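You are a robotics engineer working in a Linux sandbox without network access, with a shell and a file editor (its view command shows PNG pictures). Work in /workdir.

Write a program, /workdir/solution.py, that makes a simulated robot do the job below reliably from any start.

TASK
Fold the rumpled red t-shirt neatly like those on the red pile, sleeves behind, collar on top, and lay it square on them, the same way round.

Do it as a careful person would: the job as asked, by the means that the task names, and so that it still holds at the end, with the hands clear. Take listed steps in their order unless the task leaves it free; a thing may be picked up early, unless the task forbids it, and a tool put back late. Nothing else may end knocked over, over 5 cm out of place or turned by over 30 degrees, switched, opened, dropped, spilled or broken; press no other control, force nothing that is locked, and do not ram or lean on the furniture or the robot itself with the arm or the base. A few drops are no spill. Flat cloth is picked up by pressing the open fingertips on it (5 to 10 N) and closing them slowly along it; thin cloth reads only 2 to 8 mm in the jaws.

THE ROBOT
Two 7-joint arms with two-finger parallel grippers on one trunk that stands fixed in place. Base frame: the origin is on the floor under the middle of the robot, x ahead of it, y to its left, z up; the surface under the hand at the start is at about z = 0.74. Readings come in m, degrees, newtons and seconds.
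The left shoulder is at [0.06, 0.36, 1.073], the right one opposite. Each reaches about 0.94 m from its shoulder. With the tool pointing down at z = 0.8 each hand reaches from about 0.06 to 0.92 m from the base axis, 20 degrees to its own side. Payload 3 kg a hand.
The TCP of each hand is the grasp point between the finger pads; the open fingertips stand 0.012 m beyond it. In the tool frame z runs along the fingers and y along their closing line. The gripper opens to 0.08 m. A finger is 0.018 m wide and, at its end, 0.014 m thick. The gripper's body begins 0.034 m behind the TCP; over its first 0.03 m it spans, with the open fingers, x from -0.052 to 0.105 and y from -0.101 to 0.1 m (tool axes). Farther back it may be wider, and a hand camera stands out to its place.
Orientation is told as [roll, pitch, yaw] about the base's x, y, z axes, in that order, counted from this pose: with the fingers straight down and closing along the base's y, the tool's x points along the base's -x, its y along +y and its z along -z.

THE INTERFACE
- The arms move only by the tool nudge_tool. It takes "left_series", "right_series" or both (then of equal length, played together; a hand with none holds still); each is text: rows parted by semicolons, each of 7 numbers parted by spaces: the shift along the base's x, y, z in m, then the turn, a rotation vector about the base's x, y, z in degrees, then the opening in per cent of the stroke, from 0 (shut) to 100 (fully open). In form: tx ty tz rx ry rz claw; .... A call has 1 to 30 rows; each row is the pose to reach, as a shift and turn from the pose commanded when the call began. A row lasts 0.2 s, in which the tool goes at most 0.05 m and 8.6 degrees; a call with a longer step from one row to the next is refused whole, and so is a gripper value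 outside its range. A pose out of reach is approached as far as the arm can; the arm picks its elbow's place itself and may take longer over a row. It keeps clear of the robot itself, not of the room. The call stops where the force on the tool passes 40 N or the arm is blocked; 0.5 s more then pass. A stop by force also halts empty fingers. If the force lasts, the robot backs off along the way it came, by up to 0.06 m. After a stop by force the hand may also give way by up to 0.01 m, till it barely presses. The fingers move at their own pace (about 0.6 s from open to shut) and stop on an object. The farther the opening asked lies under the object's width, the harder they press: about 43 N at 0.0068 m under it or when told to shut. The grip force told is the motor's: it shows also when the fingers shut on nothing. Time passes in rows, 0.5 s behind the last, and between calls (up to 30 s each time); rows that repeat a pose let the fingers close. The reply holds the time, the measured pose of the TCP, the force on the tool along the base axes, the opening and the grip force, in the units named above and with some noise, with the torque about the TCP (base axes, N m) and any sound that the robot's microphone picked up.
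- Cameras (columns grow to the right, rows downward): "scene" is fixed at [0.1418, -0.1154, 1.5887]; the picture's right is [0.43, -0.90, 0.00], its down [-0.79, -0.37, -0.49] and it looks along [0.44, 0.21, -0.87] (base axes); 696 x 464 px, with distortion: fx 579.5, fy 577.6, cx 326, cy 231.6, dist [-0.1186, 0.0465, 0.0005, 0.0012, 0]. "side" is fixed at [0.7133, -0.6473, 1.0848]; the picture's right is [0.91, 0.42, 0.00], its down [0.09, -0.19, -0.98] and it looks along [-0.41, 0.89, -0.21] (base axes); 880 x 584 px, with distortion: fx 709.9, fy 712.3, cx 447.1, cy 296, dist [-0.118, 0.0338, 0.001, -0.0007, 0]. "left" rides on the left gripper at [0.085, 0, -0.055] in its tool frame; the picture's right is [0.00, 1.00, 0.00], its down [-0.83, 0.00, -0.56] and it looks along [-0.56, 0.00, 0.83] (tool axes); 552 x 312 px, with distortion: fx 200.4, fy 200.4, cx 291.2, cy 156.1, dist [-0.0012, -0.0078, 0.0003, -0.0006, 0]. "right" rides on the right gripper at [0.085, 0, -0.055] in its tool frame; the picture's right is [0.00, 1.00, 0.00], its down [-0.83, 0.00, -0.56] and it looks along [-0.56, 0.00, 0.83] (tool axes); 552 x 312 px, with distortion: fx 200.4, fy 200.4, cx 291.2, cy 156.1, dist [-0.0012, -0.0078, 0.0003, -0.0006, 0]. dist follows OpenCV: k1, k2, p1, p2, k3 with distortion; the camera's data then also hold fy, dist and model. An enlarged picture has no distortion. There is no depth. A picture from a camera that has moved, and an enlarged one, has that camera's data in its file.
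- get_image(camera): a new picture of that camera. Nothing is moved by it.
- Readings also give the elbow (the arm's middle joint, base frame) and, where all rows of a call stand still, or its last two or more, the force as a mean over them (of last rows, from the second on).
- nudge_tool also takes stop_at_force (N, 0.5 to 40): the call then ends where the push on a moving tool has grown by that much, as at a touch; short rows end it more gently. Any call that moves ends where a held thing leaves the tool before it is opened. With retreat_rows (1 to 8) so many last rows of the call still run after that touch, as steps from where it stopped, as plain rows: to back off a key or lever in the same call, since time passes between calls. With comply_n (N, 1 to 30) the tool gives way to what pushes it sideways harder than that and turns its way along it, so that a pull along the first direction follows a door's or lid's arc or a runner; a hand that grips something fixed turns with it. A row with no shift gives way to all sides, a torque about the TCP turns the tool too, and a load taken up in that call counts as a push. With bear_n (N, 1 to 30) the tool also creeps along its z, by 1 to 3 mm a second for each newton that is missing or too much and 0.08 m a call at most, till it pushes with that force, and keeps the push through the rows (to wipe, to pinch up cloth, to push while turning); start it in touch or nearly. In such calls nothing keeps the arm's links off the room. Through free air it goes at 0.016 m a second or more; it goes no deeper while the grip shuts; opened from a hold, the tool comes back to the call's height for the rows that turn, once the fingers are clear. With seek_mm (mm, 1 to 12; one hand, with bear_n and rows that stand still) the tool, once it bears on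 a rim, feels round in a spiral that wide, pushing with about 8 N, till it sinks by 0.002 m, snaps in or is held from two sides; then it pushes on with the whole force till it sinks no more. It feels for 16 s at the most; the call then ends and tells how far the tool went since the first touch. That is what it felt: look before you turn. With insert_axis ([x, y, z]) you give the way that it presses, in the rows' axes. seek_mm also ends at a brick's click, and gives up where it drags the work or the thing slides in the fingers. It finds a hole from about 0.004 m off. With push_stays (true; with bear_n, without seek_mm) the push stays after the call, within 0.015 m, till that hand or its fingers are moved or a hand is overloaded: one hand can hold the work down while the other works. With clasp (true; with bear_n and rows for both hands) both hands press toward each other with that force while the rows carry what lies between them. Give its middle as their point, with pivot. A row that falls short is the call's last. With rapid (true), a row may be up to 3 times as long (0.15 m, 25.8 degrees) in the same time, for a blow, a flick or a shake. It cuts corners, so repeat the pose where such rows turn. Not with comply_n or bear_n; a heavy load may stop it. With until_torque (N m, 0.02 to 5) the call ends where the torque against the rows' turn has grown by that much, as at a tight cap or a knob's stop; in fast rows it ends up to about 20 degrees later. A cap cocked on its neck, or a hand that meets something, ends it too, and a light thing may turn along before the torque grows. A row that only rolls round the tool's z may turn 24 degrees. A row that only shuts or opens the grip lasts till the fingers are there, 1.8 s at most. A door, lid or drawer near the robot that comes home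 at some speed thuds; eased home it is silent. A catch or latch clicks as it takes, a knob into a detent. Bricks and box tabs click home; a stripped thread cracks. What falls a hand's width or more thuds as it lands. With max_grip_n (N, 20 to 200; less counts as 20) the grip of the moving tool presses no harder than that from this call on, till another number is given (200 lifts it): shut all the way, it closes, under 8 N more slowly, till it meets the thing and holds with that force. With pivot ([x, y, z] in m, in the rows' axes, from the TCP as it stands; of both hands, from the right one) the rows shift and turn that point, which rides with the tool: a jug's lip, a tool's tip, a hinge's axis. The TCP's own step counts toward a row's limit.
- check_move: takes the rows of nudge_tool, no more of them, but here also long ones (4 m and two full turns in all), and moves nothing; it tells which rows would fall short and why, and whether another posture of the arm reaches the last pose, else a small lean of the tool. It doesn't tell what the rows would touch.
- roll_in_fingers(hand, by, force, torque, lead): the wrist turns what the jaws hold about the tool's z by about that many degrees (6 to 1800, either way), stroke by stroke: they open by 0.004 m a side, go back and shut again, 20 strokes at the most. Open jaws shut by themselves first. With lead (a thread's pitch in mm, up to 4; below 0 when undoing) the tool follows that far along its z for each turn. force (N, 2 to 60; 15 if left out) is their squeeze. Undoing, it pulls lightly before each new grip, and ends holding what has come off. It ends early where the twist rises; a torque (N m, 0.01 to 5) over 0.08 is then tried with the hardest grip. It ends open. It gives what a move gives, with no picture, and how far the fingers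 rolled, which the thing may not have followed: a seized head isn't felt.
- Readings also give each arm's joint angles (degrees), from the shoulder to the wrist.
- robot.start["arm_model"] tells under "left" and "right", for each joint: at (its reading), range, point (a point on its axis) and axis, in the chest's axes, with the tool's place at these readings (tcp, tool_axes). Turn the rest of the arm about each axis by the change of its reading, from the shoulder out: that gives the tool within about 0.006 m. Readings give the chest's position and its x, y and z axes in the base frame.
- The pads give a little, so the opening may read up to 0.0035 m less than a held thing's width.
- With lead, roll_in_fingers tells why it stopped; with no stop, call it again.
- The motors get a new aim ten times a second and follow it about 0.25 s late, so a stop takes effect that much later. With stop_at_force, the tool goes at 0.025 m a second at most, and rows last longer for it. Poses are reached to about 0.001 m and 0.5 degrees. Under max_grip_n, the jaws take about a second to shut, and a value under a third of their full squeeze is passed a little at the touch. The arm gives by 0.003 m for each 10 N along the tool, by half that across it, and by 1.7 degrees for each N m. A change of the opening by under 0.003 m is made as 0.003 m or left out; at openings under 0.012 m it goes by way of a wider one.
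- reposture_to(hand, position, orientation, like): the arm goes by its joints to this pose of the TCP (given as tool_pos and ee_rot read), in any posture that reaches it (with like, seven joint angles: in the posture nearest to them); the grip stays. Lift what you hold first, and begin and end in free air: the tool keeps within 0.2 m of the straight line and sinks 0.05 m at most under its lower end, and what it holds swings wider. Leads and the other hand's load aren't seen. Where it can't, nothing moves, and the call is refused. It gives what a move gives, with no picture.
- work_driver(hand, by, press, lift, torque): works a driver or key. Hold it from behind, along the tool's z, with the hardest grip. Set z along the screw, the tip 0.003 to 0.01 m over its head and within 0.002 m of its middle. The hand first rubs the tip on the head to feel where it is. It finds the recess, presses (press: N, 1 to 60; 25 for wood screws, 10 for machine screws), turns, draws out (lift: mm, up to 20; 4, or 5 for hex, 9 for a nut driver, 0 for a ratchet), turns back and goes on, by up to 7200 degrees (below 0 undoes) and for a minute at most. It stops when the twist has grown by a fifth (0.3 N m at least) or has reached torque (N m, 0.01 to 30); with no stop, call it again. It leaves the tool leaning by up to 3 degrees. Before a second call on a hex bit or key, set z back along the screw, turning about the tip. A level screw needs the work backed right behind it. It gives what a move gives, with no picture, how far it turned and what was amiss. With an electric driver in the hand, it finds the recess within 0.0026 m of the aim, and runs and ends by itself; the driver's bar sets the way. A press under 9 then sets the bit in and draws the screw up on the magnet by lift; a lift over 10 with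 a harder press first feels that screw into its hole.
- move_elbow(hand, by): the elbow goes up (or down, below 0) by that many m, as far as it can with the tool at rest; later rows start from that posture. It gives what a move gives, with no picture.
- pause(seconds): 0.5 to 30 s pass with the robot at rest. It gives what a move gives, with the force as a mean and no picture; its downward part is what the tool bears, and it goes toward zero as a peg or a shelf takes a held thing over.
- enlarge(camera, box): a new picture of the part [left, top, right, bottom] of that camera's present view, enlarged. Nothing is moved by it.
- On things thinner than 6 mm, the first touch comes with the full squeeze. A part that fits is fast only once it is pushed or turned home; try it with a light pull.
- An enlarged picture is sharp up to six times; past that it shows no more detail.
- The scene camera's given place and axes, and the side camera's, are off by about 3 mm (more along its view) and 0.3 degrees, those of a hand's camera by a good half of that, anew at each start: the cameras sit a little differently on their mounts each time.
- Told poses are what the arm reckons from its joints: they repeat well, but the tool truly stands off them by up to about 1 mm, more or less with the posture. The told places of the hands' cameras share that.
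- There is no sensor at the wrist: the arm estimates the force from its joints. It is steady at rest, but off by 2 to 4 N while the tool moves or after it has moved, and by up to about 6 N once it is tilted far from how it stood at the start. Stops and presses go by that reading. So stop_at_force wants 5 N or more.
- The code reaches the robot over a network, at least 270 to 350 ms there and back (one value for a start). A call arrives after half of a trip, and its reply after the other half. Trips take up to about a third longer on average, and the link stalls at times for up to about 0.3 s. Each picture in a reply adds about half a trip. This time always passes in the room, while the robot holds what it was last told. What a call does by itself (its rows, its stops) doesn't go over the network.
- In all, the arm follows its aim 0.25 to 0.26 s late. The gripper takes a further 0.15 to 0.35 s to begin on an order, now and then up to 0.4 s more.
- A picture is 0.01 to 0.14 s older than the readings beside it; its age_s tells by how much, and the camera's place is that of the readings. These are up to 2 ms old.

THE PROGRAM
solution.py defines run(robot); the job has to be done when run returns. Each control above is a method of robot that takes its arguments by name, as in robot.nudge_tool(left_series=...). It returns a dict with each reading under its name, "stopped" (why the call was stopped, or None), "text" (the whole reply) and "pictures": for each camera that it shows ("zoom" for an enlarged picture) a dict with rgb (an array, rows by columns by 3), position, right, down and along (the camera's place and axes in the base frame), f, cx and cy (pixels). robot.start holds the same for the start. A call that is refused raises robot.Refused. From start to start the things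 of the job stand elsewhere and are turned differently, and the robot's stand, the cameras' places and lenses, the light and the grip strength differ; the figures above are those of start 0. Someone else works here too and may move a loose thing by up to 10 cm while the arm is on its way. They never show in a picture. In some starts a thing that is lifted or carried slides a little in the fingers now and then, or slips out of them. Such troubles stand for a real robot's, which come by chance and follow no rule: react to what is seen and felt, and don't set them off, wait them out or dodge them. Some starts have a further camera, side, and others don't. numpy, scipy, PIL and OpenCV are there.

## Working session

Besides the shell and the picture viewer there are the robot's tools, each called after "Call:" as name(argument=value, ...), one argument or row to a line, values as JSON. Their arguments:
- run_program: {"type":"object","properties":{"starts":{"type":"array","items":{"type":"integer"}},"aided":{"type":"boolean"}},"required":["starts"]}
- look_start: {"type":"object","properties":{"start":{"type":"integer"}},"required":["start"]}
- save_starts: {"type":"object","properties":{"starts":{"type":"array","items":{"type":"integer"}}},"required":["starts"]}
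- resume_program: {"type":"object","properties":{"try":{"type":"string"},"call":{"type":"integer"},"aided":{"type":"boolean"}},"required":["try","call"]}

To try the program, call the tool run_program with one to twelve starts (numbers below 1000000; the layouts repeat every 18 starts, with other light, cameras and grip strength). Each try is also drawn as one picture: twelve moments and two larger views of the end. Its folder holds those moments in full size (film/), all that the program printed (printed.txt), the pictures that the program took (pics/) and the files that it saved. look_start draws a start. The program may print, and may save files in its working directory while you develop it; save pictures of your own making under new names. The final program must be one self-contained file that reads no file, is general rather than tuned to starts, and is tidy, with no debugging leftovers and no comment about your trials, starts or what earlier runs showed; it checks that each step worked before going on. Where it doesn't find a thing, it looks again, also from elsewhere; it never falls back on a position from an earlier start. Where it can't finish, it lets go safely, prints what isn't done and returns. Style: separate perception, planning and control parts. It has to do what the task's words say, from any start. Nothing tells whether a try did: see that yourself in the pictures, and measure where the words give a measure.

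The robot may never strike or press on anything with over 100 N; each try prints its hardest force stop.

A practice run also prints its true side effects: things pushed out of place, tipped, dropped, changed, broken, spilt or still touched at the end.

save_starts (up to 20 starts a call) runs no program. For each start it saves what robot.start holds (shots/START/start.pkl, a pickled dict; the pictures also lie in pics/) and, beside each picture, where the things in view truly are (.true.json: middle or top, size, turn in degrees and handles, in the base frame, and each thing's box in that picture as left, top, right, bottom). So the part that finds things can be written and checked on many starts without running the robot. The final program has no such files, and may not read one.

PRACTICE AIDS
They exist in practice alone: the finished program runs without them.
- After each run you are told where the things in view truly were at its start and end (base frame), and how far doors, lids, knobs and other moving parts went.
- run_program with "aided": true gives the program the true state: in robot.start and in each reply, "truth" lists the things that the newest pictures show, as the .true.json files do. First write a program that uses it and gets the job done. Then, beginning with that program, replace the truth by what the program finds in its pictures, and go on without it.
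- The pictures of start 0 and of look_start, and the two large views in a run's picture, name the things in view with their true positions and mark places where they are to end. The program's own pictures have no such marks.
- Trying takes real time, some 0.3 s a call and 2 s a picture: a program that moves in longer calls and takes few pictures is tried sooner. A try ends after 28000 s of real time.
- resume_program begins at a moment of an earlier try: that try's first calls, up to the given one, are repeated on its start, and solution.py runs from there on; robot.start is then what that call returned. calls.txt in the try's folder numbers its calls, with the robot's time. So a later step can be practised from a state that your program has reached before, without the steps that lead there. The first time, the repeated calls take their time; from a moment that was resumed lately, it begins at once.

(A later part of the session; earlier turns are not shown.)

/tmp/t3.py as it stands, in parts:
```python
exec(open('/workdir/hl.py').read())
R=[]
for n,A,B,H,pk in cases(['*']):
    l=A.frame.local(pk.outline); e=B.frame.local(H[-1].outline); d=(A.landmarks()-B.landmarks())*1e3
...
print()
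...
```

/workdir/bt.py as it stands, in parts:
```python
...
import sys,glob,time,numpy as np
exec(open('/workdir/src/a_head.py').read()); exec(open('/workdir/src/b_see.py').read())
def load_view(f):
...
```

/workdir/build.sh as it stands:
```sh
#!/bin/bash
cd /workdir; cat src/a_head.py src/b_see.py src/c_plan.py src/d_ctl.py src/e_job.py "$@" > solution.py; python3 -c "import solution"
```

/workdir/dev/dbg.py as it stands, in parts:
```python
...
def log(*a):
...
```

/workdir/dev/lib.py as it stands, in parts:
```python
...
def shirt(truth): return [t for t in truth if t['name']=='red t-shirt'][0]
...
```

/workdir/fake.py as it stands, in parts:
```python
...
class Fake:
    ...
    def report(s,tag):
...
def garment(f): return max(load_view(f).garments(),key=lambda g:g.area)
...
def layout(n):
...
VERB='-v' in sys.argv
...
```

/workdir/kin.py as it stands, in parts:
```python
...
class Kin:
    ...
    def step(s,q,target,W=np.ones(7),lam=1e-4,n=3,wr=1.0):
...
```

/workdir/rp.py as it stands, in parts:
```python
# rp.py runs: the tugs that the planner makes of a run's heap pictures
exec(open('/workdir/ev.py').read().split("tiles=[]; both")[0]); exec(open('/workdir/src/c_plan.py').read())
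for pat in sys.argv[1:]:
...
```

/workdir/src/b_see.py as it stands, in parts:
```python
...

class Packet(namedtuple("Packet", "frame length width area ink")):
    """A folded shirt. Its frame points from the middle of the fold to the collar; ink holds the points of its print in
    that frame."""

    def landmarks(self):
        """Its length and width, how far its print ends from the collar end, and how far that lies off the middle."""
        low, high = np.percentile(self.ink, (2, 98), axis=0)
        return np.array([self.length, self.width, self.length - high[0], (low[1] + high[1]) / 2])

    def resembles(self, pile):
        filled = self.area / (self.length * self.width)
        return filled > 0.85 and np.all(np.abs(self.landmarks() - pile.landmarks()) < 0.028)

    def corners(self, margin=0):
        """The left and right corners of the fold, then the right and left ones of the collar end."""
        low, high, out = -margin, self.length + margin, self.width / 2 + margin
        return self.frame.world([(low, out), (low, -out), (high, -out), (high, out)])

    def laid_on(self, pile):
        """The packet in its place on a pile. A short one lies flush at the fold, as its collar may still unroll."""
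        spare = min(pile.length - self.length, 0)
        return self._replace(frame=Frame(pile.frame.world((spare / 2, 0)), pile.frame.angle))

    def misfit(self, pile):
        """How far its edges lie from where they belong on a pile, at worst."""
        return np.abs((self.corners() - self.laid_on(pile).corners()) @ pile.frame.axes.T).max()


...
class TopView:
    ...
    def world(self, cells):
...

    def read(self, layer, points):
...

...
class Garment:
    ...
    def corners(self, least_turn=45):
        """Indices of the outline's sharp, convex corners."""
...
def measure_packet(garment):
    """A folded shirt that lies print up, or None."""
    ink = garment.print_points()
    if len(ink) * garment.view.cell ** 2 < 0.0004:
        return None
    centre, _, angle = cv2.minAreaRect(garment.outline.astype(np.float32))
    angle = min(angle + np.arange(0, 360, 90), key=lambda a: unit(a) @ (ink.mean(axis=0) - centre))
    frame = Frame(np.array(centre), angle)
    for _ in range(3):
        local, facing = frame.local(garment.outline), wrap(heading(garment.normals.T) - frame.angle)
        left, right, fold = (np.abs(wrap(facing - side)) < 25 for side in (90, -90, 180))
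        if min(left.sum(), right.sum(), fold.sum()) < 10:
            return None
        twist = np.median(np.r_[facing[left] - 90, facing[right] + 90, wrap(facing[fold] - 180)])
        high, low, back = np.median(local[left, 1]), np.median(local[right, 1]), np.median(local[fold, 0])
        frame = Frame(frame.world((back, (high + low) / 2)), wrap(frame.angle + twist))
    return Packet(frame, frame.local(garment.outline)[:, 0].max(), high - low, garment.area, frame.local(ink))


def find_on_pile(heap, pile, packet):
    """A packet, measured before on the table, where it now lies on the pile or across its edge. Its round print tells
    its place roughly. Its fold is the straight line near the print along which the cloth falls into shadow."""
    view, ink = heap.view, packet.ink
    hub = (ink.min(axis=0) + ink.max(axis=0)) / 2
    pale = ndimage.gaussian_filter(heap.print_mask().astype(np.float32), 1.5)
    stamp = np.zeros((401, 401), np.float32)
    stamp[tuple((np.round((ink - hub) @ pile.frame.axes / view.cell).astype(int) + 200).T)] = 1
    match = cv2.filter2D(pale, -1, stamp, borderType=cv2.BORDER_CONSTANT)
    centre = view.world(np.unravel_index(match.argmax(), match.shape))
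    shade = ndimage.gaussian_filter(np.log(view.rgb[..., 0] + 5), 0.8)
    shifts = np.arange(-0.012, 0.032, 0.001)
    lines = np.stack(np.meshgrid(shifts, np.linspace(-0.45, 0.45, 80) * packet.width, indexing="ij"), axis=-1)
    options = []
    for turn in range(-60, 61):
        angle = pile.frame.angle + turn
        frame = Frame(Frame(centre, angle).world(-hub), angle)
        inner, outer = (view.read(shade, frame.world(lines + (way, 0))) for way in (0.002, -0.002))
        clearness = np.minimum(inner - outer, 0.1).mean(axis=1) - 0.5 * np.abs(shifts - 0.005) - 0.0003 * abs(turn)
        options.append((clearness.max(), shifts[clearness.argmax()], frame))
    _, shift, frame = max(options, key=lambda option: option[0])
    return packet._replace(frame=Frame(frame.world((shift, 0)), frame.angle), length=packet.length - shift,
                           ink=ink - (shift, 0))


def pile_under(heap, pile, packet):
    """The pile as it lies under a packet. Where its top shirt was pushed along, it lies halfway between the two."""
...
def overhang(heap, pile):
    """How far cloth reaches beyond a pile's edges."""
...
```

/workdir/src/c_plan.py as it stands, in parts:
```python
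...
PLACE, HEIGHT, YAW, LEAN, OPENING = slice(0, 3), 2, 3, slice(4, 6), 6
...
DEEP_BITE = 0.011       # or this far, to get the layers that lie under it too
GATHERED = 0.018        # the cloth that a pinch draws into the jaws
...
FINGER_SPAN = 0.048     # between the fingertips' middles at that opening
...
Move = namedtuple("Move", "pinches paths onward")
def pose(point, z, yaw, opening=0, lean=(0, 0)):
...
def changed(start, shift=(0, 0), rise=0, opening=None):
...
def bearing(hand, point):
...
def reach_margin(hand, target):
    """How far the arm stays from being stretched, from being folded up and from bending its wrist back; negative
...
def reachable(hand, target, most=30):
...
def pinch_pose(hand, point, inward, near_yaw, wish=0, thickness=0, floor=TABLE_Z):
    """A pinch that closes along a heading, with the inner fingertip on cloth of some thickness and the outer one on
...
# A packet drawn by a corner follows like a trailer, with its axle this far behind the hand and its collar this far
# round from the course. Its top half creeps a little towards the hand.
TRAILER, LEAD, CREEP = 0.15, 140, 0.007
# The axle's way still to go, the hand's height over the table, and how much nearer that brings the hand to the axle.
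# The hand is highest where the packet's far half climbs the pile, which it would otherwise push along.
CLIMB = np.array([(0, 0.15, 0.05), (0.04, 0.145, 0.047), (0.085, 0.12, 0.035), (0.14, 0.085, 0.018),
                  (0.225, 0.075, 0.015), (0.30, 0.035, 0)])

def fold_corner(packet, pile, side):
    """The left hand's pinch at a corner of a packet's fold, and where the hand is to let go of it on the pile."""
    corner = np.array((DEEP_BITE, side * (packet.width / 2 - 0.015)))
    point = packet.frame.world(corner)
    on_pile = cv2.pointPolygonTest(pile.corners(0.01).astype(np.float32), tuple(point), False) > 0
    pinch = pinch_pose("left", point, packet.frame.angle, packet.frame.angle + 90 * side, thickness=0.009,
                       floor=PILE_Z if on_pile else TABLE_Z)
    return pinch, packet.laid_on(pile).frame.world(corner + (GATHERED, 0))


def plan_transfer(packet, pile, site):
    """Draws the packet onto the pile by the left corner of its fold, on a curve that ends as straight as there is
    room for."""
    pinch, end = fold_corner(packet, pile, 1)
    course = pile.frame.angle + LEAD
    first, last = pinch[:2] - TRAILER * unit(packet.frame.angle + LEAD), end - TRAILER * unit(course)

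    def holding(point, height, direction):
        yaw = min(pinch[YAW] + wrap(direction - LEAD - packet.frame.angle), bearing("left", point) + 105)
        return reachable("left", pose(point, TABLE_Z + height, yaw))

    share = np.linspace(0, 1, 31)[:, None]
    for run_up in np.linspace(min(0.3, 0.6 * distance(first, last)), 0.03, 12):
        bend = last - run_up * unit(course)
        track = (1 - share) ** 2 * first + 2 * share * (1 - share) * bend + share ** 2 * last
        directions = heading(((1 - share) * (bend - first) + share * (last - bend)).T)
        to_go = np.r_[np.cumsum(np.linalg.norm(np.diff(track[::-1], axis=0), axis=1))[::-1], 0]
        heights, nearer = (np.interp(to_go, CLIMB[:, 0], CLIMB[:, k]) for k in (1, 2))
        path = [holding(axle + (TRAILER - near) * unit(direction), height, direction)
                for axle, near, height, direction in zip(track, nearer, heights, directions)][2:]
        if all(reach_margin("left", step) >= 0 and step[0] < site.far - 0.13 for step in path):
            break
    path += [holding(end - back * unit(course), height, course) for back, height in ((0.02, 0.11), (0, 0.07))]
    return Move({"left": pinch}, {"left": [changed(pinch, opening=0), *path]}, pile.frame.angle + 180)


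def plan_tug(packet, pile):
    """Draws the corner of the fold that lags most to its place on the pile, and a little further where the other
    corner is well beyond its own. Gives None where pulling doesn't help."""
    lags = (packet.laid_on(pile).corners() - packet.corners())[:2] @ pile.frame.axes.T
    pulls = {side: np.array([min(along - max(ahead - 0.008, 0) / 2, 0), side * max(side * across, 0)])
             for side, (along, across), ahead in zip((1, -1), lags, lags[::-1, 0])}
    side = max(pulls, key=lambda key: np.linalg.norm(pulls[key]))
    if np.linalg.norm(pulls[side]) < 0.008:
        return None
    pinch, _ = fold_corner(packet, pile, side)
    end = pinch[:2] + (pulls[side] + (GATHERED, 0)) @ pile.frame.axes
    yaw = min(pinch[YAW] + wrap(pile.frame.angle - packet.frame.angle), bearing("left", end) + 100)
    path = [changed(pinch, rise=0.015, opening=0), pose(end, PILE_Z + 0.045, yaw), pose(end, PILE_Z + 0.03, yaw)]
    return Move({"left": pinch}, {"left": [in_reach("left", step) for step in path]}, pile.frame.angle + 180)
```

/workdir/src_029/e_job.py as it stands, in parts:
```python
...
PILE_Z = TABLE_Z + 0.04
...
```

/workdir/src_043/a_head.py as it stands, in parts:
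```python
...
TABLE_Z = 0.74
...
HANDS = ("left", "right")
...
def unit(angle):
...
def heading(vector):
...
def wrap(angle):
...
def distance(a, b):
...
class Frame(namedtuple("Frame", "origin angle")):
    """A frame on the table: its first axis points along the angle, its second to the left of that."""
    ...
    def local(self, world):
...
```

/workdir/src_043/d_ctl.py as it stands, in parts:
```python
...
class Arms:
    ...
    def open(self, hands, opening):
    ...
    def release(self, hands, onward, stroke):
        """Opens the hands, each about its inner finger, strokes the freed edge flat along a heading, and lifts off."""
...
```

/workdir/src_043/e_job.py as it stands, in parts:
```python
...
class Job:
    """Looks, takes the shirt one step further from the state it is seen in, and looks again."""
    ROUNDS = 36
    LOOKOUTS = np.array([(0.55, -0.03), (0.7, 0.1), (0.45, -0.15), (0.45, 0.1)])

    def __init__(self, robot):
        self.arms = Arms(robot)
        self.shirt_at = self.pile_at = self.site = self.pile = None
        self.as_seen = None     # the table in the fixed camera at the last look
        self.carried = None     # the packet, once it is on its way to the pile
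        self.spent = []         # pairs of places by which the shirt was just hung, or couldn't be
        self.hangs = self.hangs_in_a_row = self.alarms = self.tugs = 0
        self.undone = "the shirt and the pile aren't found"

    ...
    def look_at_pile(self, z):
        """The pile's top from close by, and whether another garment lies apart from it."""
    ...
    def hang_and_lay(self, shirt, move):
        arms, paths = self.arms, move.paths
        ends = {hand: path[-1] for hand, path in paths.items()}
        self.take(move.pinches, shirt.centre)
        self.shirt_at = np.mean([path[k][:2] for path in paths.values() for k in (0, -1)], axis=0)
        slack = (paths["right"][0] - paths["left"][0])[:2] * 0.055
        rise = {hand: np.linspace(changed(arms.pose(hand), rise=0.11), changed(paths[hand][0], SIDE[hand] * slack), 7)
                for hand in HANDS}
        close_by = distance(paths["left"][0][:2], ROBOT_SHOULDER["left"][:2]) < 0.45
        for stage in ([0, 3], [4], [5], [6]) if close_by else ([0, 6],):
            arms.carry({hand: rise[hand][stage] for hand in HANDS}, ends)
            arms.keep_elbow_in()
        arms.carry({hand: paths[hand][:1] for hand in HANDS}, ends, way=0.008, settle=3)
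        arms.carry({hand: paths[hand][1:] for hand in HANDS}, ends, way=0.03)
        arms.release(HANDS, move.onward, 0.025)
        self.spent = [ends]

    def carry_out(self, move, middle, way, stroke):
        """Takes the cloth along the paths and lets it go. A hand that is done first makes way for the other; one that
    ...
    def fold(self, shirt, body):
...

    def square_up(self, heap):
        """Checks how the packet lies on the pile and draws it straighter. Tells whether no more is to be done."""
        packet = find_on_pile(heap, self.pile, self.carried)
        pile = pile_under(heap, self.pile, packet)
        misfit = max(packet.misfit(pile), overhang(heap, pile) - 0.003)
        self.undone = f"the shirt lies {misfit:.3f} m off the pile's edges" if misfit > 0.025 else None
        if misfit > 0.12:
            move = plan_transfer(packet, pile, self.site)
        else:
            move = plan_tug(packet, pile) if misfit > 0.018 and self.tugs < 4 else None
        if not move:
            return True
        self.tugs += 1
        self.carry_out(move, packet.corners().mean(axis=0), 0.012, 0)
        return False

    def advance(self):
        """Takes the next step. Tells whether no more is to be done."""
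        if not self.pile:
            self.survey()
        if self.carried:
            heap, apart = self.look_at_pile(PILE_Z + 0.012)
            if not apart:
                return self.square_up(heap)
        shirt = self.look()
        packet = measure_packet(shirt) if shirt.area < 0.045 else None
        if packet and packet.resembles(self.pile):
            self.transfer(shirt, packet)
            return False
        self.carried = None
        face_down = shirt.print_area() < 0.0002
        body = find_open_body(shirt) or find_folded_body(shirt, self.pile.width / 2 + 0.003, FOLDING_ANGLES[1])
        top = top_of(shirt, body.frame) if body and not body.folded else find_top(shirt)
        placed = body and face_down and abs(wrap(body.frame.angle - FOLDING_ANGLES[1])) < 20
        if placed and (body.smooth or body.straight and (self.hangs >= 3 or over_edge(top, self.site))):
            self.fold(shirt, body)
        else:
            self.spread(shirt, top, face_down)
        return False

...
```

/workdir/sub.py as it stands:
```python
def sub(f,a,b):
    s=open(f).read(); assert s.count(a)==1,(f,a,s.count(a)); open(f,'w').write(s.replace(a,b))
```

```bash
cd /workdir && python3 - <<'E'
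exec(open('sub.py').read())
f='src/b_see.py'
sub(f,'''class Packet(namedtuple("Packet", "frame length width area ink")):
    """A folded shirt. Its frame points from the middle of the fold to the collar; ink holds the points of its print in
    that frame."""''','''class Packet(namedtuple("Packet", "frame length width outline ink")):
    """A folded shirt. Its frame points from the middle of the fold to the collar. Its outline and the points of its
    print are given in that frame."""''')
sub(f,'''        filled = self.area / (self.length * self.width)
        return filled > 0.85 and np.all(np.abs(self.landmarks() - pile.landmarks()) < 0.028)
''','''        filled = cv2.contourArea(self.outline.astype(np.float32)) / (self.length * self.width)
        errors = np.r_[self.landmarks() - pile.landmarks(), np.ptp(self.outline[:, 1]) - pile.width]
        return filled > 0.85 and np.all(np.abs(errors) < 0.028)
''')
sub(f,'''    return Packet(frame, frame.local(garment.outline)[:, 0].max(), high - low, garment.area, frame.local(ink))
''','''    outline = frame.local(garment.outline)
    return Packet(frame, outline[:, 0].max(), high - low, outline, frame.local(ink))
''')
sub(f,'''    return packet._replace(frame=Frame(frame.world((shift, 0)), frame.angle), length=packet.length - shift,
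                           ink=ink - (shift, 0))
''','''    return Packet(Frame(frame.world((shift, 0)), frame.angle), packet.length - shift, packet.width,
                  packet.outline - (shift, 0), ink - (shift, 0))
''')
f='src/c_plan.py'
s=open(f).read()
a=s.index('def fold_corner'); b=s.index('def plan_tug')
s=s[:a]+'''def fold_corner(packet, pile, side):
    """The left hand's pinch at a corner of a packet's fold. It starts high wherever a finger might meet the pile."""
    point = packet.frame.world((DEEP_BITE, side * (packet.width / 2 - 0.015)))
    by_pile = cv2.pointPolygonTest(pile.corners(FINGER_SPAN).astype(np.float32), tuple(point), False) > 0
    return pinch_pose("left", point, packet.frame.angle, packet.frame.angle + 90 * side, thickness=0.009,
                      floor=PILE_Z if by_pile else TABLE_Z)


def towing_path(packet, pinch, end, course, site):
    """Poses that tow a packet to the pile, on a curve that ends along a course as straight as there is room for."""
    first, last = pinch[:2] - TRAILER * unit(packet.frame.angle + LEAD), end - TRAILER * unit(course)

    def holding(point, height, direction):
        yaw = min(pinch[YAW] + wrap(direction - LEAD - packet.frame.angle), bearing("left", point) + 105)
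        return reachable("left", pose(point, TABLE_Z + height, yaw))

    share = np.linspace(0, 1, 31)[:, None]
    for run_up in np.linspace(min(0.3, 0.6 * distance(first, last)), 0.03, 12):
        bend = last - run_up * unit(course)
        track = (1 - share) ** 2 * first + 2 * share * (1 - share) * bend + share ** 2 * last
        directions = heading(((1 - share) * (bend - first) + share * (last - bend)).T)
        to_go = np.r_[np.cumsum(np.linalg.norm(np.diff(track[::-1], axis=0), axis=1))[::-1], 0]
        heights, nearer = (np.interp(to_go, CLIMB[:, 0], CLIMB[:, k]) for k in (1, 2))
        path = [holding(axle + (TRAILER - near) * unit(direction), height, direction)
                for axle, near, height, direction in zip(track, nearer, heights, directions)][2:]
        if all(reach_margin("left", step) >= 0 and step[0] < site.far - 0.13 for step in path):
            break
    return path + [holding(end - back * unit(course), height, course) for back, height in ((0.02, 0.11), (0, 0.07))]


def plan_transfer(packet, pile, site):
    """Draws the packet onto the pile by the left corner of its fold. The hand's swing round the outside of the curve
    turns the packet further, which the course allows for."""
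    pinch, course = fold_corner(packet, pile, 1), pile.frame.angle + LEAD
    end = packet.laid_on(pile).frame.world(packet.frame.local(pinch[:2]) + (GATHERED, CREEP / 2))
    before = min(towing_path(packet, pinch, end, course, site), key=lambda step: abs(distance(step[:2], end) - 0.16))
    swing = np.clip(wrap(heading(end - before[:2]) - course), -25, 25)
    path = towing_path(packet, pinch, end, course - OVERSTEER * swing, site)
    return Move({"left": pinch}, {"left": [changed(pinch, opening=0), *path]}, pile.frame.angle + 180)


def plan_take_off(packet, pile, site):
    """Draws the packet off the pile by the right corner of its fold, back to the middle of the table."""
    pinch = fold_corner(packet, pile, -1)
    start, end = pinch[:2], np.array([site.near + 0.2, site.left - 0.32])
    path = [reachable("left", pose(start + share * (end - start), TABLE_Z + height, pinch[YAW]))
            for share, height in ((0.05, 0.11), (0.2, 0.16), (0.6, 0.1), (1, 0.035))]
    return Move({"left": pinch}, {"left": path}, heading(end - start))


'''+s[b:]
open(f,'w').write(s)
sub(f,'''# round from the course. Its top half creeps a little towards the hand.
TRAILER, LEAD, CREEP = 0.15, 140, 0.007
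''','''# round from the course. Its top half creeps a little towards the hand, and it follows a share of the hand's swing.
TRAILER, LEAD, CREEP, OVERSTEER = 0.15, 140, 0.007, 0.38
''')
sub(f,'''    if np.linalg.norm(pulls[side]) < 0.008:
        return None
    pinch, _ = fold_corner(packet, pile, side)
''','''    if np.linalg.norm(pulls[side]) < 0.01:
        return None
    pinch = fold_corner(packet, pile, side)
''')
f='src/e_job.py'
sub(f,'''        self.spent = []         # pairs of places by which the shirt was just hung, or couldn't be
        self.hangs = self.hangs_in_a_row = self.alarms = self.tugs = 0
''','''        self.spoilt = False     # whether the packet was taken off the pile to be folded anew
        self.spent = []         # pairs of places by which the shirt was just hung, or couldn't be
        self.hangs = self.hangs_in_a_row = self.alarms = self.tugs = self.take_offs = 0
''')
sub(f,'''        arms.release(HANDS, move.onward, 0.025)
        self.spent = [ends]
''','''        arms.release(HANDS, move.onward, 0.025)
        self.spent, self.spoilt = [ends], False
''')
s=open(f).read()
a=s.index('    def square_up'); b=s.index('    def advance')
s=s[:a]+'''    def take_off(self, packet, pile):
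        self.undone, self.spoilt = "the shirt has to be folded anew", True
        self.take_offs, self.tugs, self.hangs = self.take_offs + 1, 0, 0
        move = plan_take_off(packet, pile, self.site)
        self.carry_out(move, packet.corners().mean(axis=0), 0.02, 0)
        self.shirt_at = move.paths["left"][-1][:2] - 0.11 * unit(move.onward)

    def square_up(self, heap):
        """Checks how the packet lies on the pile and draws it straighter. Where that isn't enough, it is taken off
        again. Tells whether no more is to be done."""
        packet = find_on_pile(heap, self.pile, self.carried)
        pile = pile_under(heap, self.pile, packet)
        misfit = max(packet.misfit(pile), overhang(heap, pile) - 0.003)
        self.undone = f"the shirt lies {misfit:.3f} m off the pile's edges" if misfit > 0.025 else None
        if misfit > 0.12:
            move = plan_transfer(packet, pile, self.site)
        else:
            move = plan_tug(packet, pile) if misfit > 0.018 else None
        if move and self.tugs < 4:
            self.tugs += 1
            self.carry_out(move, packet.corners().mean(axis=0), 0.012, 0)
        elif self.undone and self.take_offs < 2:
            self.take_off(packet, pile)
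        else:
            return True
        return False

'''+s[b:]
open(f,'w').write(s)
sub(f,"        packet = measure_packet(shirt) if shirt.area < 0.045 else None\n","        packet = measure_packet(shirt) if shirt.area < 0.045 and not self.spoilt else None\n")
sub(f,"ROUNDS = 36","ROUNDS = 48")
E
python3 /tmp/t3.py >/dev/null 2>&1; python3 tr.py '044*' | cut -c1-140; sed -n 68,110p fake.py | cut -c1-260
```

```text
044396 L 0 hd   0 turn 45 | a  7 lagL-10 lagR 11 yL -7 | L 18 R  4 T 11 | course  147 151 138 121 yaw  86 lean 11
044397 L 1 hd  18 turn 63 | a  3 lagL  5 lagR 14 yL  0 | L 15 R  1 T 17 | course  148 154 140 117 yaw  85 lean 11
044398 L 2 hd -24 turn 20 | a -2 lagL  9 lagR  3 yL  4 | L  2 R 19 T  5 | course  144 146 138 133 yaw  88 lean 11
044399 L 3 hd  -0 turn 43 | a  1 lagL -1 lagR  2 yL -4 | L  0 R  3 T  2 | course  144 145 137 132 yaw  88 lean 11
044400 L 4 hd -38 turn 10 | a  0 lagL 11 lagR 11 yL-12 | L -3 R 24 T  7 | course  140 140 140 140 yaw  90 lean 11
044401 L 5 hd -23 turn 25 | a  0 lagL -2 lagR -2 yL -4 | L  4 R 15 T  6 | course  142 143 139 137 yaw  89 lean 11
044402 L 6 hd  31 turn 80 | a  4 lagL-10 lagR  2 yL -6 | L  9 R  6 T  3 | course  149 156 143 115 yaw  77 lean 11
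044403 L 7 hd  16 turn 46 | a 13 lagL 19 lagR 64 yL-15 | L 37 R 17 T 50 | course  161 152 120  84 yaw  82 lean 20
044404 L 8 hd  10 turn 58 | a -1 lagL -4 lagR -7 yL  1 | L 11 R 12 T  9 | course  146 149 137 126 yaw  87 lean 11
044405 L 9 hd  29 turn 71 | a  3 lagL -9 lagR  0 yL -2 | L 11 R  2 T  6 | course  149 157 144 114 yaw  84 lean 11
044406 L10 hd  -6 turn 39 | a  2 lagL -0 lagR  6 yL  7 | L 21 R -3 T 10 | course  144 145 138 133 yaw  88 lean 11
044407 L11 hd -12 turn 29 | a  4 lagL -5 lagR  7 yL -6 | L 15 R 12 T 10 | course  144 145 137 133 yaw  88 lean 11
_bf=best_frame; LAST=[None]
def best_frame(*a): LAST[0]=_bf(*a); return LAST[0]
if __name__=='__main__':
    import types
    Arms.picture=lambda *a:None; table_view=lambda *a:types.SimpleNamespace(differs=lambda o:False)
    G1,G4,G5=garment('runs/017_start3/v01.npz'),garment('runs/017_start3/v04.npz'),garment('runs/020_start4/v06.npz'); F3=layout(3)[0]; cuff,hem=next(cuff_and_hem_corners(G1))
    for n in [int(a) for a in sys.argv[1:] if a.isdigit()] or range(18):
        F,pile,site=layout(n); r=Fake(n); job=Job(r); job.site=site; job.pile=pile; job.shirt_at=F.world((0.1,0.1)); job.aim=lambda h,*a,job=job:job.pictures_from(*a); job.measure_pile=job.look_at_pile=lambda *a:job.aim('left',pile.frame.world((0.1,0))-(0,0.05
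        tr=lambda c:Corner(F.world(F3.local(c.point)),c.along+F.angle-F3.angle,c.inward+F.angle-F3.angle)
        job.aim('right',job.shirt_at,0.53); job.look_at_pile(); job.aim('right',job.shirt_at,0.53)
        m=plan_side_hang(tr(cuff),tr(hem),site); A=LAST[0]; r.report('look')
        job.hang_and_lay(G1,m); r.report('pass1'); assert within_reach(m.pinches); job.aim('right',job.shirt_at,0.53); r.report('look')
        old=Frame(np.array([0.32,0.08]),0); g=moved(G4,old,A)
        m=plan_shoulder_hang(find_top(g),site); B=LAST[0]; print(n,np.round(site,2),'lay1',A.origin.round(3),A.angle,'lay2',B.origin.round(3),B.angle); job.hang_and_lay(G1,m); r.report('pass2'); job.aim('right',job.shirt_at,0.53); r.report('look')
        g=poly(B,[(-0.383,-0.145),(-0.158,-0.145),(-0.18,-0.168),*TOP_EDGE,(-0.18,0.168),(-0.158,0.145),(-0.383,0.145)])
        job.hang_and_lay(G1,plan_shoulder_hang(top_of(g,B),site)); r.report('rehang'); job.aim('right',job.shirt_at,0.53); r.report('look')
        for k,c in enumerate(side_corners(g,B,True)):
            m=plan_side_hang(*c,site)
            if not within_reach(m.pinches): print('   reset',k,'out of reach',[round(reach_margin(h,m.pinches[h]),3) for h in HANDS]); continue
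            job.hang_and_lay(G1,m); r.report('reset%d'%k); job.aim('right',job.shirt_at,0.53); r.report('look')
        for side in (1,-1):
            if side<0: g=poly(B,[(-0.383,-0.145),(-0.158,-0.145),(-0.18,-0.168),*TOP_EDGE[:8],(-0.02,0.08),(-0.383,0.08)])
            m=plan_side_fold(g,Body(B,() if side==1 else (1,),1,1),0.169,site); job.carry_out(m,G1.centre,0.03,0.005); r.report('side%d'%side); job.aim('right',job.shirt_at,0.53); r.report('look')
        g=poly(B,[(-0.383,-0.088),(-0.022,-0.088),(0,-0.049),(-0.01,0),(0,0.049),(-0.022,0.088),(-0.383,0.088)])
        m=plan_half_fold(g,B,site); job.carry_out(m,G1.centre,0.03,0.005); r.report('half'); job.aim('right',job.shirt_at,0.53); r.report('look')
        draw=distance(m.paths['left'][0][:2],m.pinches['left'][:2])
        pk=Packet(Frame(B.world((-0.19+draw,0)),B.angle-180),0.19,0.177,0,0); job.transfer(G1,pk); r.report('transfer')
        for side,da,sh in (1,-12,(0.03,-0.01)),(-1,12,(0.03,0.01)):
            job.look_at_pile(); r.report('look'); m=plan_tug(Packet(Frame(pile.frame.world(sh),pile.frame.angle+da),0.19,0.177,0,0),pile); job.carry_out(m,G1.centre,0.012,0); r.report('tug%d'%side)
            if VERB: print(np.round(m.pinches['left'],2),round(pile.frame.angle))
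        if VERB: print(np.round(plan_transfer(pk,pile,site).paths['left'],2)[::4,:6])
```

```bash
cd /workdir && python3 - <<'E'
exec(open('sub.py').read())
sub('fake.py',"        if VERB: print(np.round(plan_transfer(pk,pile,site)","        job.look_at_pile(); r.report('look'); job.take_off(Packet(pile.frame,0.19,0.177,0,0),pile); r.report('takeoff'); job.look_at_pile(); r.report('look')\n        if VERB: print(np.round(plan_transfer(pk,pile,site)")
E
./build.sh dev/dbg.py; sed -n 1,52p fake.py | grep -n "def report" -A10 | cut -c1-250; for n in $(seq 0 17); do (python3 fake.py -v $n 2>&1 | grep -E "takeoff|transfer|tug|Error|Trouble" | sed "s/^/$n /" > /tmp/f$n.txt) & done; wait; for n in $(seq 0 17); do cat /tmp/f$n.txt; done | grep -E "takeoff|transfer|Error|Trouble|!"
```

```text
44:    def report(s,tag):
45-        flag=(s.gap[0]<0.185 and 'F' in s.gap[1]) or s.gap[0]<0.125 or s.ey>0.405 or s.err>0.003 or s.lim[0]<5 or s.low<0.012
46-        if flag or VERB: print('  %s%-7s gap %.3f %s ey %.2f ty %.2f err %.3f lim %.0f %s low %.3f'%('!' if flag else ' ',tag,*s.gap,s.ey,s.ty,s.err,*s.lim,s.low))
47-        s.reset()
48-def load_view(f):
49-    z=np.load(f); v=TopView.__new__(TopView); v.low=z['low']; v.cell=0.001; v.rgb=z['rgb'].astype(np.float32); v.red=z['red']; v.table=z['table']; return v
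50-def garment(f): return max(load_view(f).garments(),key=lambda g:g.area)
51-def moved(g,a,b):
52-    import copy; g=copy.copy(g); g.outline=b.world(a.local(g.outline)); g.centre=b.world(a.local(g.centre)); g.normals=(g.normals@a.axes.T)@b.axes; g.tree=cKDTree(g.outline); return g
0    transfer gap 0.373 WH ey 0.37 ty 0.43 err 0.000 lim 28 l4 low 0.042
0    takeoff gap 0.238 WH ey 0.32 ty 0.30 err 0.000 lim 29 l4 low 0.069
1    transfer gap 0.393 WW ey 0.38 ty 0.51 err 0.000 lim 22 l4 low 0.042
1    takeoff gap 0.308 WH ey 0.35 ty 0.41 err 0.000 lim 25 l4 low 0.069
2    transfer gap 0.370 WH ey 0.37 ty 0.48 err 0.000 lim 34 l4 low 0.042
2    takeoff gap 0.230 WH ey 0.34 ty 0.39 err 0.000 lim 21 l4 low 0.069
3    transfer gap 0.389 WW ey 0.39 ty 0.57 err 0.000 lim 6 l4 low 0.042
3   !tug-1   gap 0.596 WH ey 0.36 ty 0.47 err 0.000 lim 4 l4 low 0.077
3    takeoff gap 0.324 WH ey 0.37 ty 0.44 err 0.000 lim 5 l4 low 0.062
4    transfer gap 0.389 WW ey 0.38 ty 0.56 err 0.000 lim 24 l4 low 0.042
4   !takeoff gap 0.251 WH ey 0.36 ty 0.45 err 0.000 lim -4 l7 low 0.069
5    transfer gap 0.393 WW ey 0.38 ty 0.55 err 0.000 lim 16 l4 low 0.042
5    takeoff gap 0.285 WH ey 0.35 ty 0.46 err 0.000 lim 5 l4 low 0.069
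6    transfer gap 0.389 WW ey 0.37 ty 0.46 err 0.000 lim 11 l7 low 0.042
6    takeoff gap 0.261 WH ey 0.35 ty 0.39 err 0.000 lim 27 l4 low 0.069
7    transfer gap 0.440 WW ey 0.39 ty 0.52 err 0.000 lim 26 l2 low 0.014
7    takeoff gap 0.388 WH ey 0.33 ty 0.43 err 0.000 lim 34 r4 low 0.069
8    transfer gap 0.367 WH ey 0.37 ty 0.43 err 0.000 lim 6 l4 low 0.042
8    takeoff gap 0.227 WH ey 0.36 ty 0.32 err 0.000 lim 13 l4 low 0.069
9    transfer gap 0.421 WW ey 0.39 ty 0.55 err 0.000 lim 18 l7 low 0.042
9    takeoff gap 0.354 WH ey 0.35 ty 0.46 err 0.000 lim 34 r4 low 0.069
10    transfer gap 0.421 WW ey 0.39 ty 0.56 err 0.000 lim 14 l4 low 0.042
10    takeoff gap 0.351 WH ey 0.36 ty 0.48 err 0.000 lim 8 l4 low 0.069
11    transfer gap 0.389 WW ey 0.38 ty 0.54 err 0.000 lim 12 l4 low 0.042
11    takeoff gap 0.288 WH ey 0.36 ty 0.45 err 0.000 lim 6 l4 low 0.069
12    transfer gap 0.389 WW ey 0.40 ty 0.60 err 0.000 lim 9 l4 low 0.042
12   !takeoff gap 0.351 WH ey 0.36 ty 0.51 err 0.000 lim 5 l4 low 0.068
13    transfer gap 0.393 WW ey 0.38 ty 0.51 err 0.000 lim 13 l7 low 0.042
13    takeoff gap 0.302 WH ey 0.35 ty 0.42 err 0.000 lim 26 l4 low 0.069
14    transfer gap 0.393 WW ey 0.38 ty 0.48 err 0.000 lim 6 l4 low 0.042
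14    takeoff gap 0.287 WH ey 0.36 ty 0.39 err 0.000 lim 8 l4 low 0.069
15    transfer gap 0.379 WH ey 0.38 ty 0.48 err 0.000 lim 6 l4 low 0.042
15    takeoff gap 0.245 WH ey 0.38 ty 0.37 err 0.000 lim 6 l4 low 0.065
16    transfer gap 0.350 WH ey 0.38 ty 0.43 err 0.000 lim 6 l4 low 0.042
16   !tug1    gap 0.426 WH ey 0.35 ty 0.33 err 0.000 lim -36 l7 low 0.082
16    takeoff gap 0.201 WH ey 0.35 ty 0.25 err 0.000 lim 17 l4 low 0.069
17    transfer gap 0.407 WH ey 0.37 ty 0.49 err 0.000 lim 19 l4 low 0.042
17    takeoff gap 0.272 WH ey 0.35 ty 0.40 err 0.000 lim 8 l4 low 0.069
```

```bash
cd /workdir && sed -n 1,43p fake.py | cut -c1-250; cat > /tmp/t4.py <<'E'
import sys; sys.argv=['x']
exec(open('/workdir/fake.py').read().split("if __name__")[0])
for n in range(18):
    F,pile,site=layout(n); o='%2d hd %3.0f'%(n,pile.frame.angle)
    for m in (plan_tug(Packet(Frame(pile.frame.world((0.03,-0.01)),pile.frame.angle-12),0.19,0.177,0,0),pile),plan_tug(Packet(Frame(pile.frame.world((0.03,0.01)),pile.frame.angle+12),0.19,0.177,0,0),pile),plan_take_off(Packet(pile.frame,0.19,0.177,0,0),pile,site)):
        p=m.pinches['left']; o+=' | yaw %4.0f w'%p[3]+' '.join('%4.0f'%(q[3]-bearing('left',q)) for q in [p,m.paths['left'][-1]])+' d %.2f'%distance(p[:2],(0.06,0.36))
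    print(o)
E
python3 /tmp/t4.py
```

```text
import sys,json,glob,inspect,importlib
exec(open('/workdir/kin.py').read())
for f in ('d_ctl','e_job'): exec(open(f'/workdir/src/{f}.py').read())
class Fake:
    class Refused(Exception): pass
    def __init__(s,n):
        st=pickle.load(open(f'shots/{n}/start.pkl','rb')); s.q={h:np.array(st[h+'_joint angles'],float) for h in HANDS}; s.g={h:0.08 for h in HANDS}; s.start=s.read(); s.reset()
    def reset(s): s.gap=(9,'');s.ey=0;s.err=0;s.lim=(99,'');s.low=9;s.ty=0
    def read(s):
        r={'stopped':None,'text':'','time_s':0}
        for h in HANDS:
            p,R,P,_=K[h].fk(s.q[h]); r[h+'_tool_pos']=p; r[h+'_ee_rot']=Rotation.from_matrix(R@DOWN).as_euler('xyz',degrees=True); r[h+'_finger_gap']=s.g[h]; r[h+'_elbow']=P[3]; r[h+'_joint angles']=s.q[h]
        return r
    def note(s):
        s.gap=min(s.gap,gap(s.q['left'],s.q['right'])); p,R,P,_=K['left'].fk(s.q['left']); s.ey=max(s.ey,P[3][1])
        s.ty=max(s.ty,max((p+R@[x,y,-0.05])[1] for x in (-.052,.105) for y in (-.1,.1)))
        for h in HANDS:
            m=np.minimum(s.q[h]-K[h].rng[:,0],K[h].rng[:,1]-s.q[h]); s.lim=min(s.lim,(m.min(),h[0]+str(m.argmin()+1)))
            p,R,_,_=K[h].fk(s.q[h]); s.low=min(s.low,min((p+R@[x,y,-0.034])[2] for x in (-.052,.105) for y in (-.1,.1))-TABLE_Z)
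    def ik(s,h,q,p_t,R_t,like=None,n=3):
        for _ in range(n):
            p,R,J=K[h].jac(q); e=np.r_[p_t-p,Rotation.from_matrix(R_t@R.T).as_rotvec()]
            Ji=J.T@np.linalg.inv(J@J.T+3e-4*np.eye(6)); d=Ji@e
            if like is not None: d+=0.3*(np.eye(7)-np.linalg.pinv(J)@J)@np.radians(like-q)
            q=q+np.clip(np.degrees(d),-20,20)
        s.err=max(s.err,np.linalg.norm(K[h].fk(q)[0]-p_t)); return q
    def nudge_tool(s,left_series=None,right_series=None,**o):
        rows={h:np.array([[float(x) for x in r.split()] for r in t.split(';')]) for h,t in (('left',left_series),('right',right_series)) if t}
        base={h:K[h].fk(s.q[h])[:2] for h in rows}
        for h,r in rows.items():
            a=np.vstack([np.zeros(7),r]); assert len(r)<=30
            assert np.linalg.norm(np.diff(a[:,:3],axis=0),axis=1).max()<=0.05
            rr=Rotation.from_rotvec(a[:,3:6],degrees=True); assert np.degrees((rr[1:]*rr[:-1].inv()).magnitude()).max()<=8.6
        for k in range(len(next(iter(rows.values())))):
            for h,r in rows.items():
                s.q[h]=s.ik(h,s.q[h],base[h][0]+r[k,:3],Rotation.from_rotvec(r[k,3:6],degrees=True).as_matrix()@base[h][1]); s.g[h]=max(0.0025,r[k,6]*0.0008)
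            s.note()
        return s.read()
    def reposture_to(s,hand,position,orientation,like):
        q0=s.q[hand]; q1=s.ik(hand,np.array(like),np.array(position),Rotation.from_euler('xyz',orientation,degrees=True).as_matrix()@DOWN,np.array(like),30)
        for q in np.linspace(q0,q1,8): s.q[hand]=q; s.note()
        return s.read()
    def move_elbow(s,**k): return s.read()
 0 hd   2 | yaw   80 w  84   95 d 0.50 | yaw  -76 w -59  -69 d 0.53 | yaw  -88 w -68  -40 d 0.49
 1 hd  18 | yaw   96 w  88   99 d 0.47 | yaw  -60 w -55  -64 d 0.51 | yaw  -72 w -63  -30 d 0.47
 2 hd -24 | yaw   54 w  55   64 d 0.53 | yaw -102 w -89 -100 d 0.50 | yaw -114 w-100  -65 d 0.45
 3 hd  -1 | yaw   32 w  17   25 d 0.33 | yaw  -34 w -28  -37 d 0.32 | yaw  -46 w -36   -3 d 0.27
 4 hd -37 | yaw   41 w  34   42 d 0.45 | yaw -115 w-109 -121 d 0.38 | yaw -172 w-167 -123 d 0.34
 5 hd -22 | yaw   56 w  47   55 d 0.42 | yaw -100 w -93 -104 d 0.37 | yaw -157 w-150 -113 d 0.32
 6 hd  31 | yaw  -71 w -74  -61 d 0.43 | yaw  -47 w -38  -46 d 0.50 | yaw  -59 w -45  -11 d 0.47
 7 hd  16 | yaw   94 w  87   98 d 0.67 | yaw  -62 w -59  -69 d 0.69 | yaw  -74 w -69  -41 d 0.66
 8 hd  11 | yaw  -76 w -72  -61 d 0.36 | yaw  -67 w -47  -55 d 0.40 | yaw  -79 w -53  -28 d 0.37
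 9 hd  30 | yaw  108 w  97  100 d 0.54 | yaw  -48 w -48  -57 d 0.59 | yaw  -60 w -56  -23 d 0.56
10 hd  -6 | yaw   72 w  59   67 d 0.41 | yaw  -84 w -81  -91 d 0.39 | yaw -141 w-136 -104 d 0.35
11 hd -11 | yaw   67 w  57   66 d 0.41 | yaw  -89 w -82  -92 d 0.38 | yaw -146 w-137 -100 d 0.33
12 hd  -5 | yaw   73 w  54   62 d 0.38 | yaw  -53 w -54  -65 d 0.35 | yaw -140 w-140  -99 d 0.31
13 hd  27 | yaw  105 w  97  100 d 0.45 | yaw  -51 w -46  -54 d 0.50 | yaw  -63 w -53  -20 d 0.47
14 hd   7 | yaw   55 w  50   60 d 0.35 | yaw  -71 w -58  -66 d 0.37 | yaw  -38 w -20    6 d 0.34
15 hd  -9 | yaw   24 w  22   31 d 0.32 | yaw  -42 w -22  -31 d 0.32 | yaw  -54 w -30   -4 d 0.28
16 hd  11 | yaw   89 w 104  100 d 0.36 | yaw  -67 w -37  -45 d 0.43 | yaw  -79 w -44  -28 d 0.41
17 hd -20 | yaw   58 w  56   65 d 0.44 | yaw  -98 w -84  -95 d 0.41 | yaw -110 w -95  -66 d 0.37
```

```bash
cd /workdir && cat > dev/redo.py <<'E'
_sq=Job.square_up
def _rsq(s,heap):
    done=_sq(s,heap)
    if done and s.take_offs==0:
        log('> FORCED', s.undone); print('first placement:',s.undone or 'ok')
        packet=find_on_pile(heap,s.pile,s.carried); s.take_off(packet,s.pile); return False
    return done
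Job.square_up=_rsq
E
./build.sh dev/dbg.py; python3 dry.py 036_start349 | tail -4; ./build.sh dev/dbg.py dev/redo.py; awk 'length>120' src/*.py; python3 -c "print([(s,s%18) for s in (421,439,457,423,427,420,415,414,418,416,412,410)])"
```

```text
> plan_transfer M[{l:(0.662 0.004 0.767 53.787 8.668 -6.347 42.000)} {l:l[(0.662 0.004 0.767 53.787 8.668 -6.3
> plan_tug M[{l:(0.753 0.309 0.807 -62.454 9.525 4.968 42.000)} {l:l[(0.753 0.309 0.822 -62.454 9.525 4.968 0.
The shirt lies folded on the pile.
  !all     gap 0.160 HH ey 0.39 ty 0.52 err 0.000 lim 23 l2 low 0.011
[(421, 7), (439, 7), (457, 7), (423, 9), (427, 13), (420, 6), (415, 1), (414, 0), (418, 4), (416, 2), (412, 16), (410, 14)]
```

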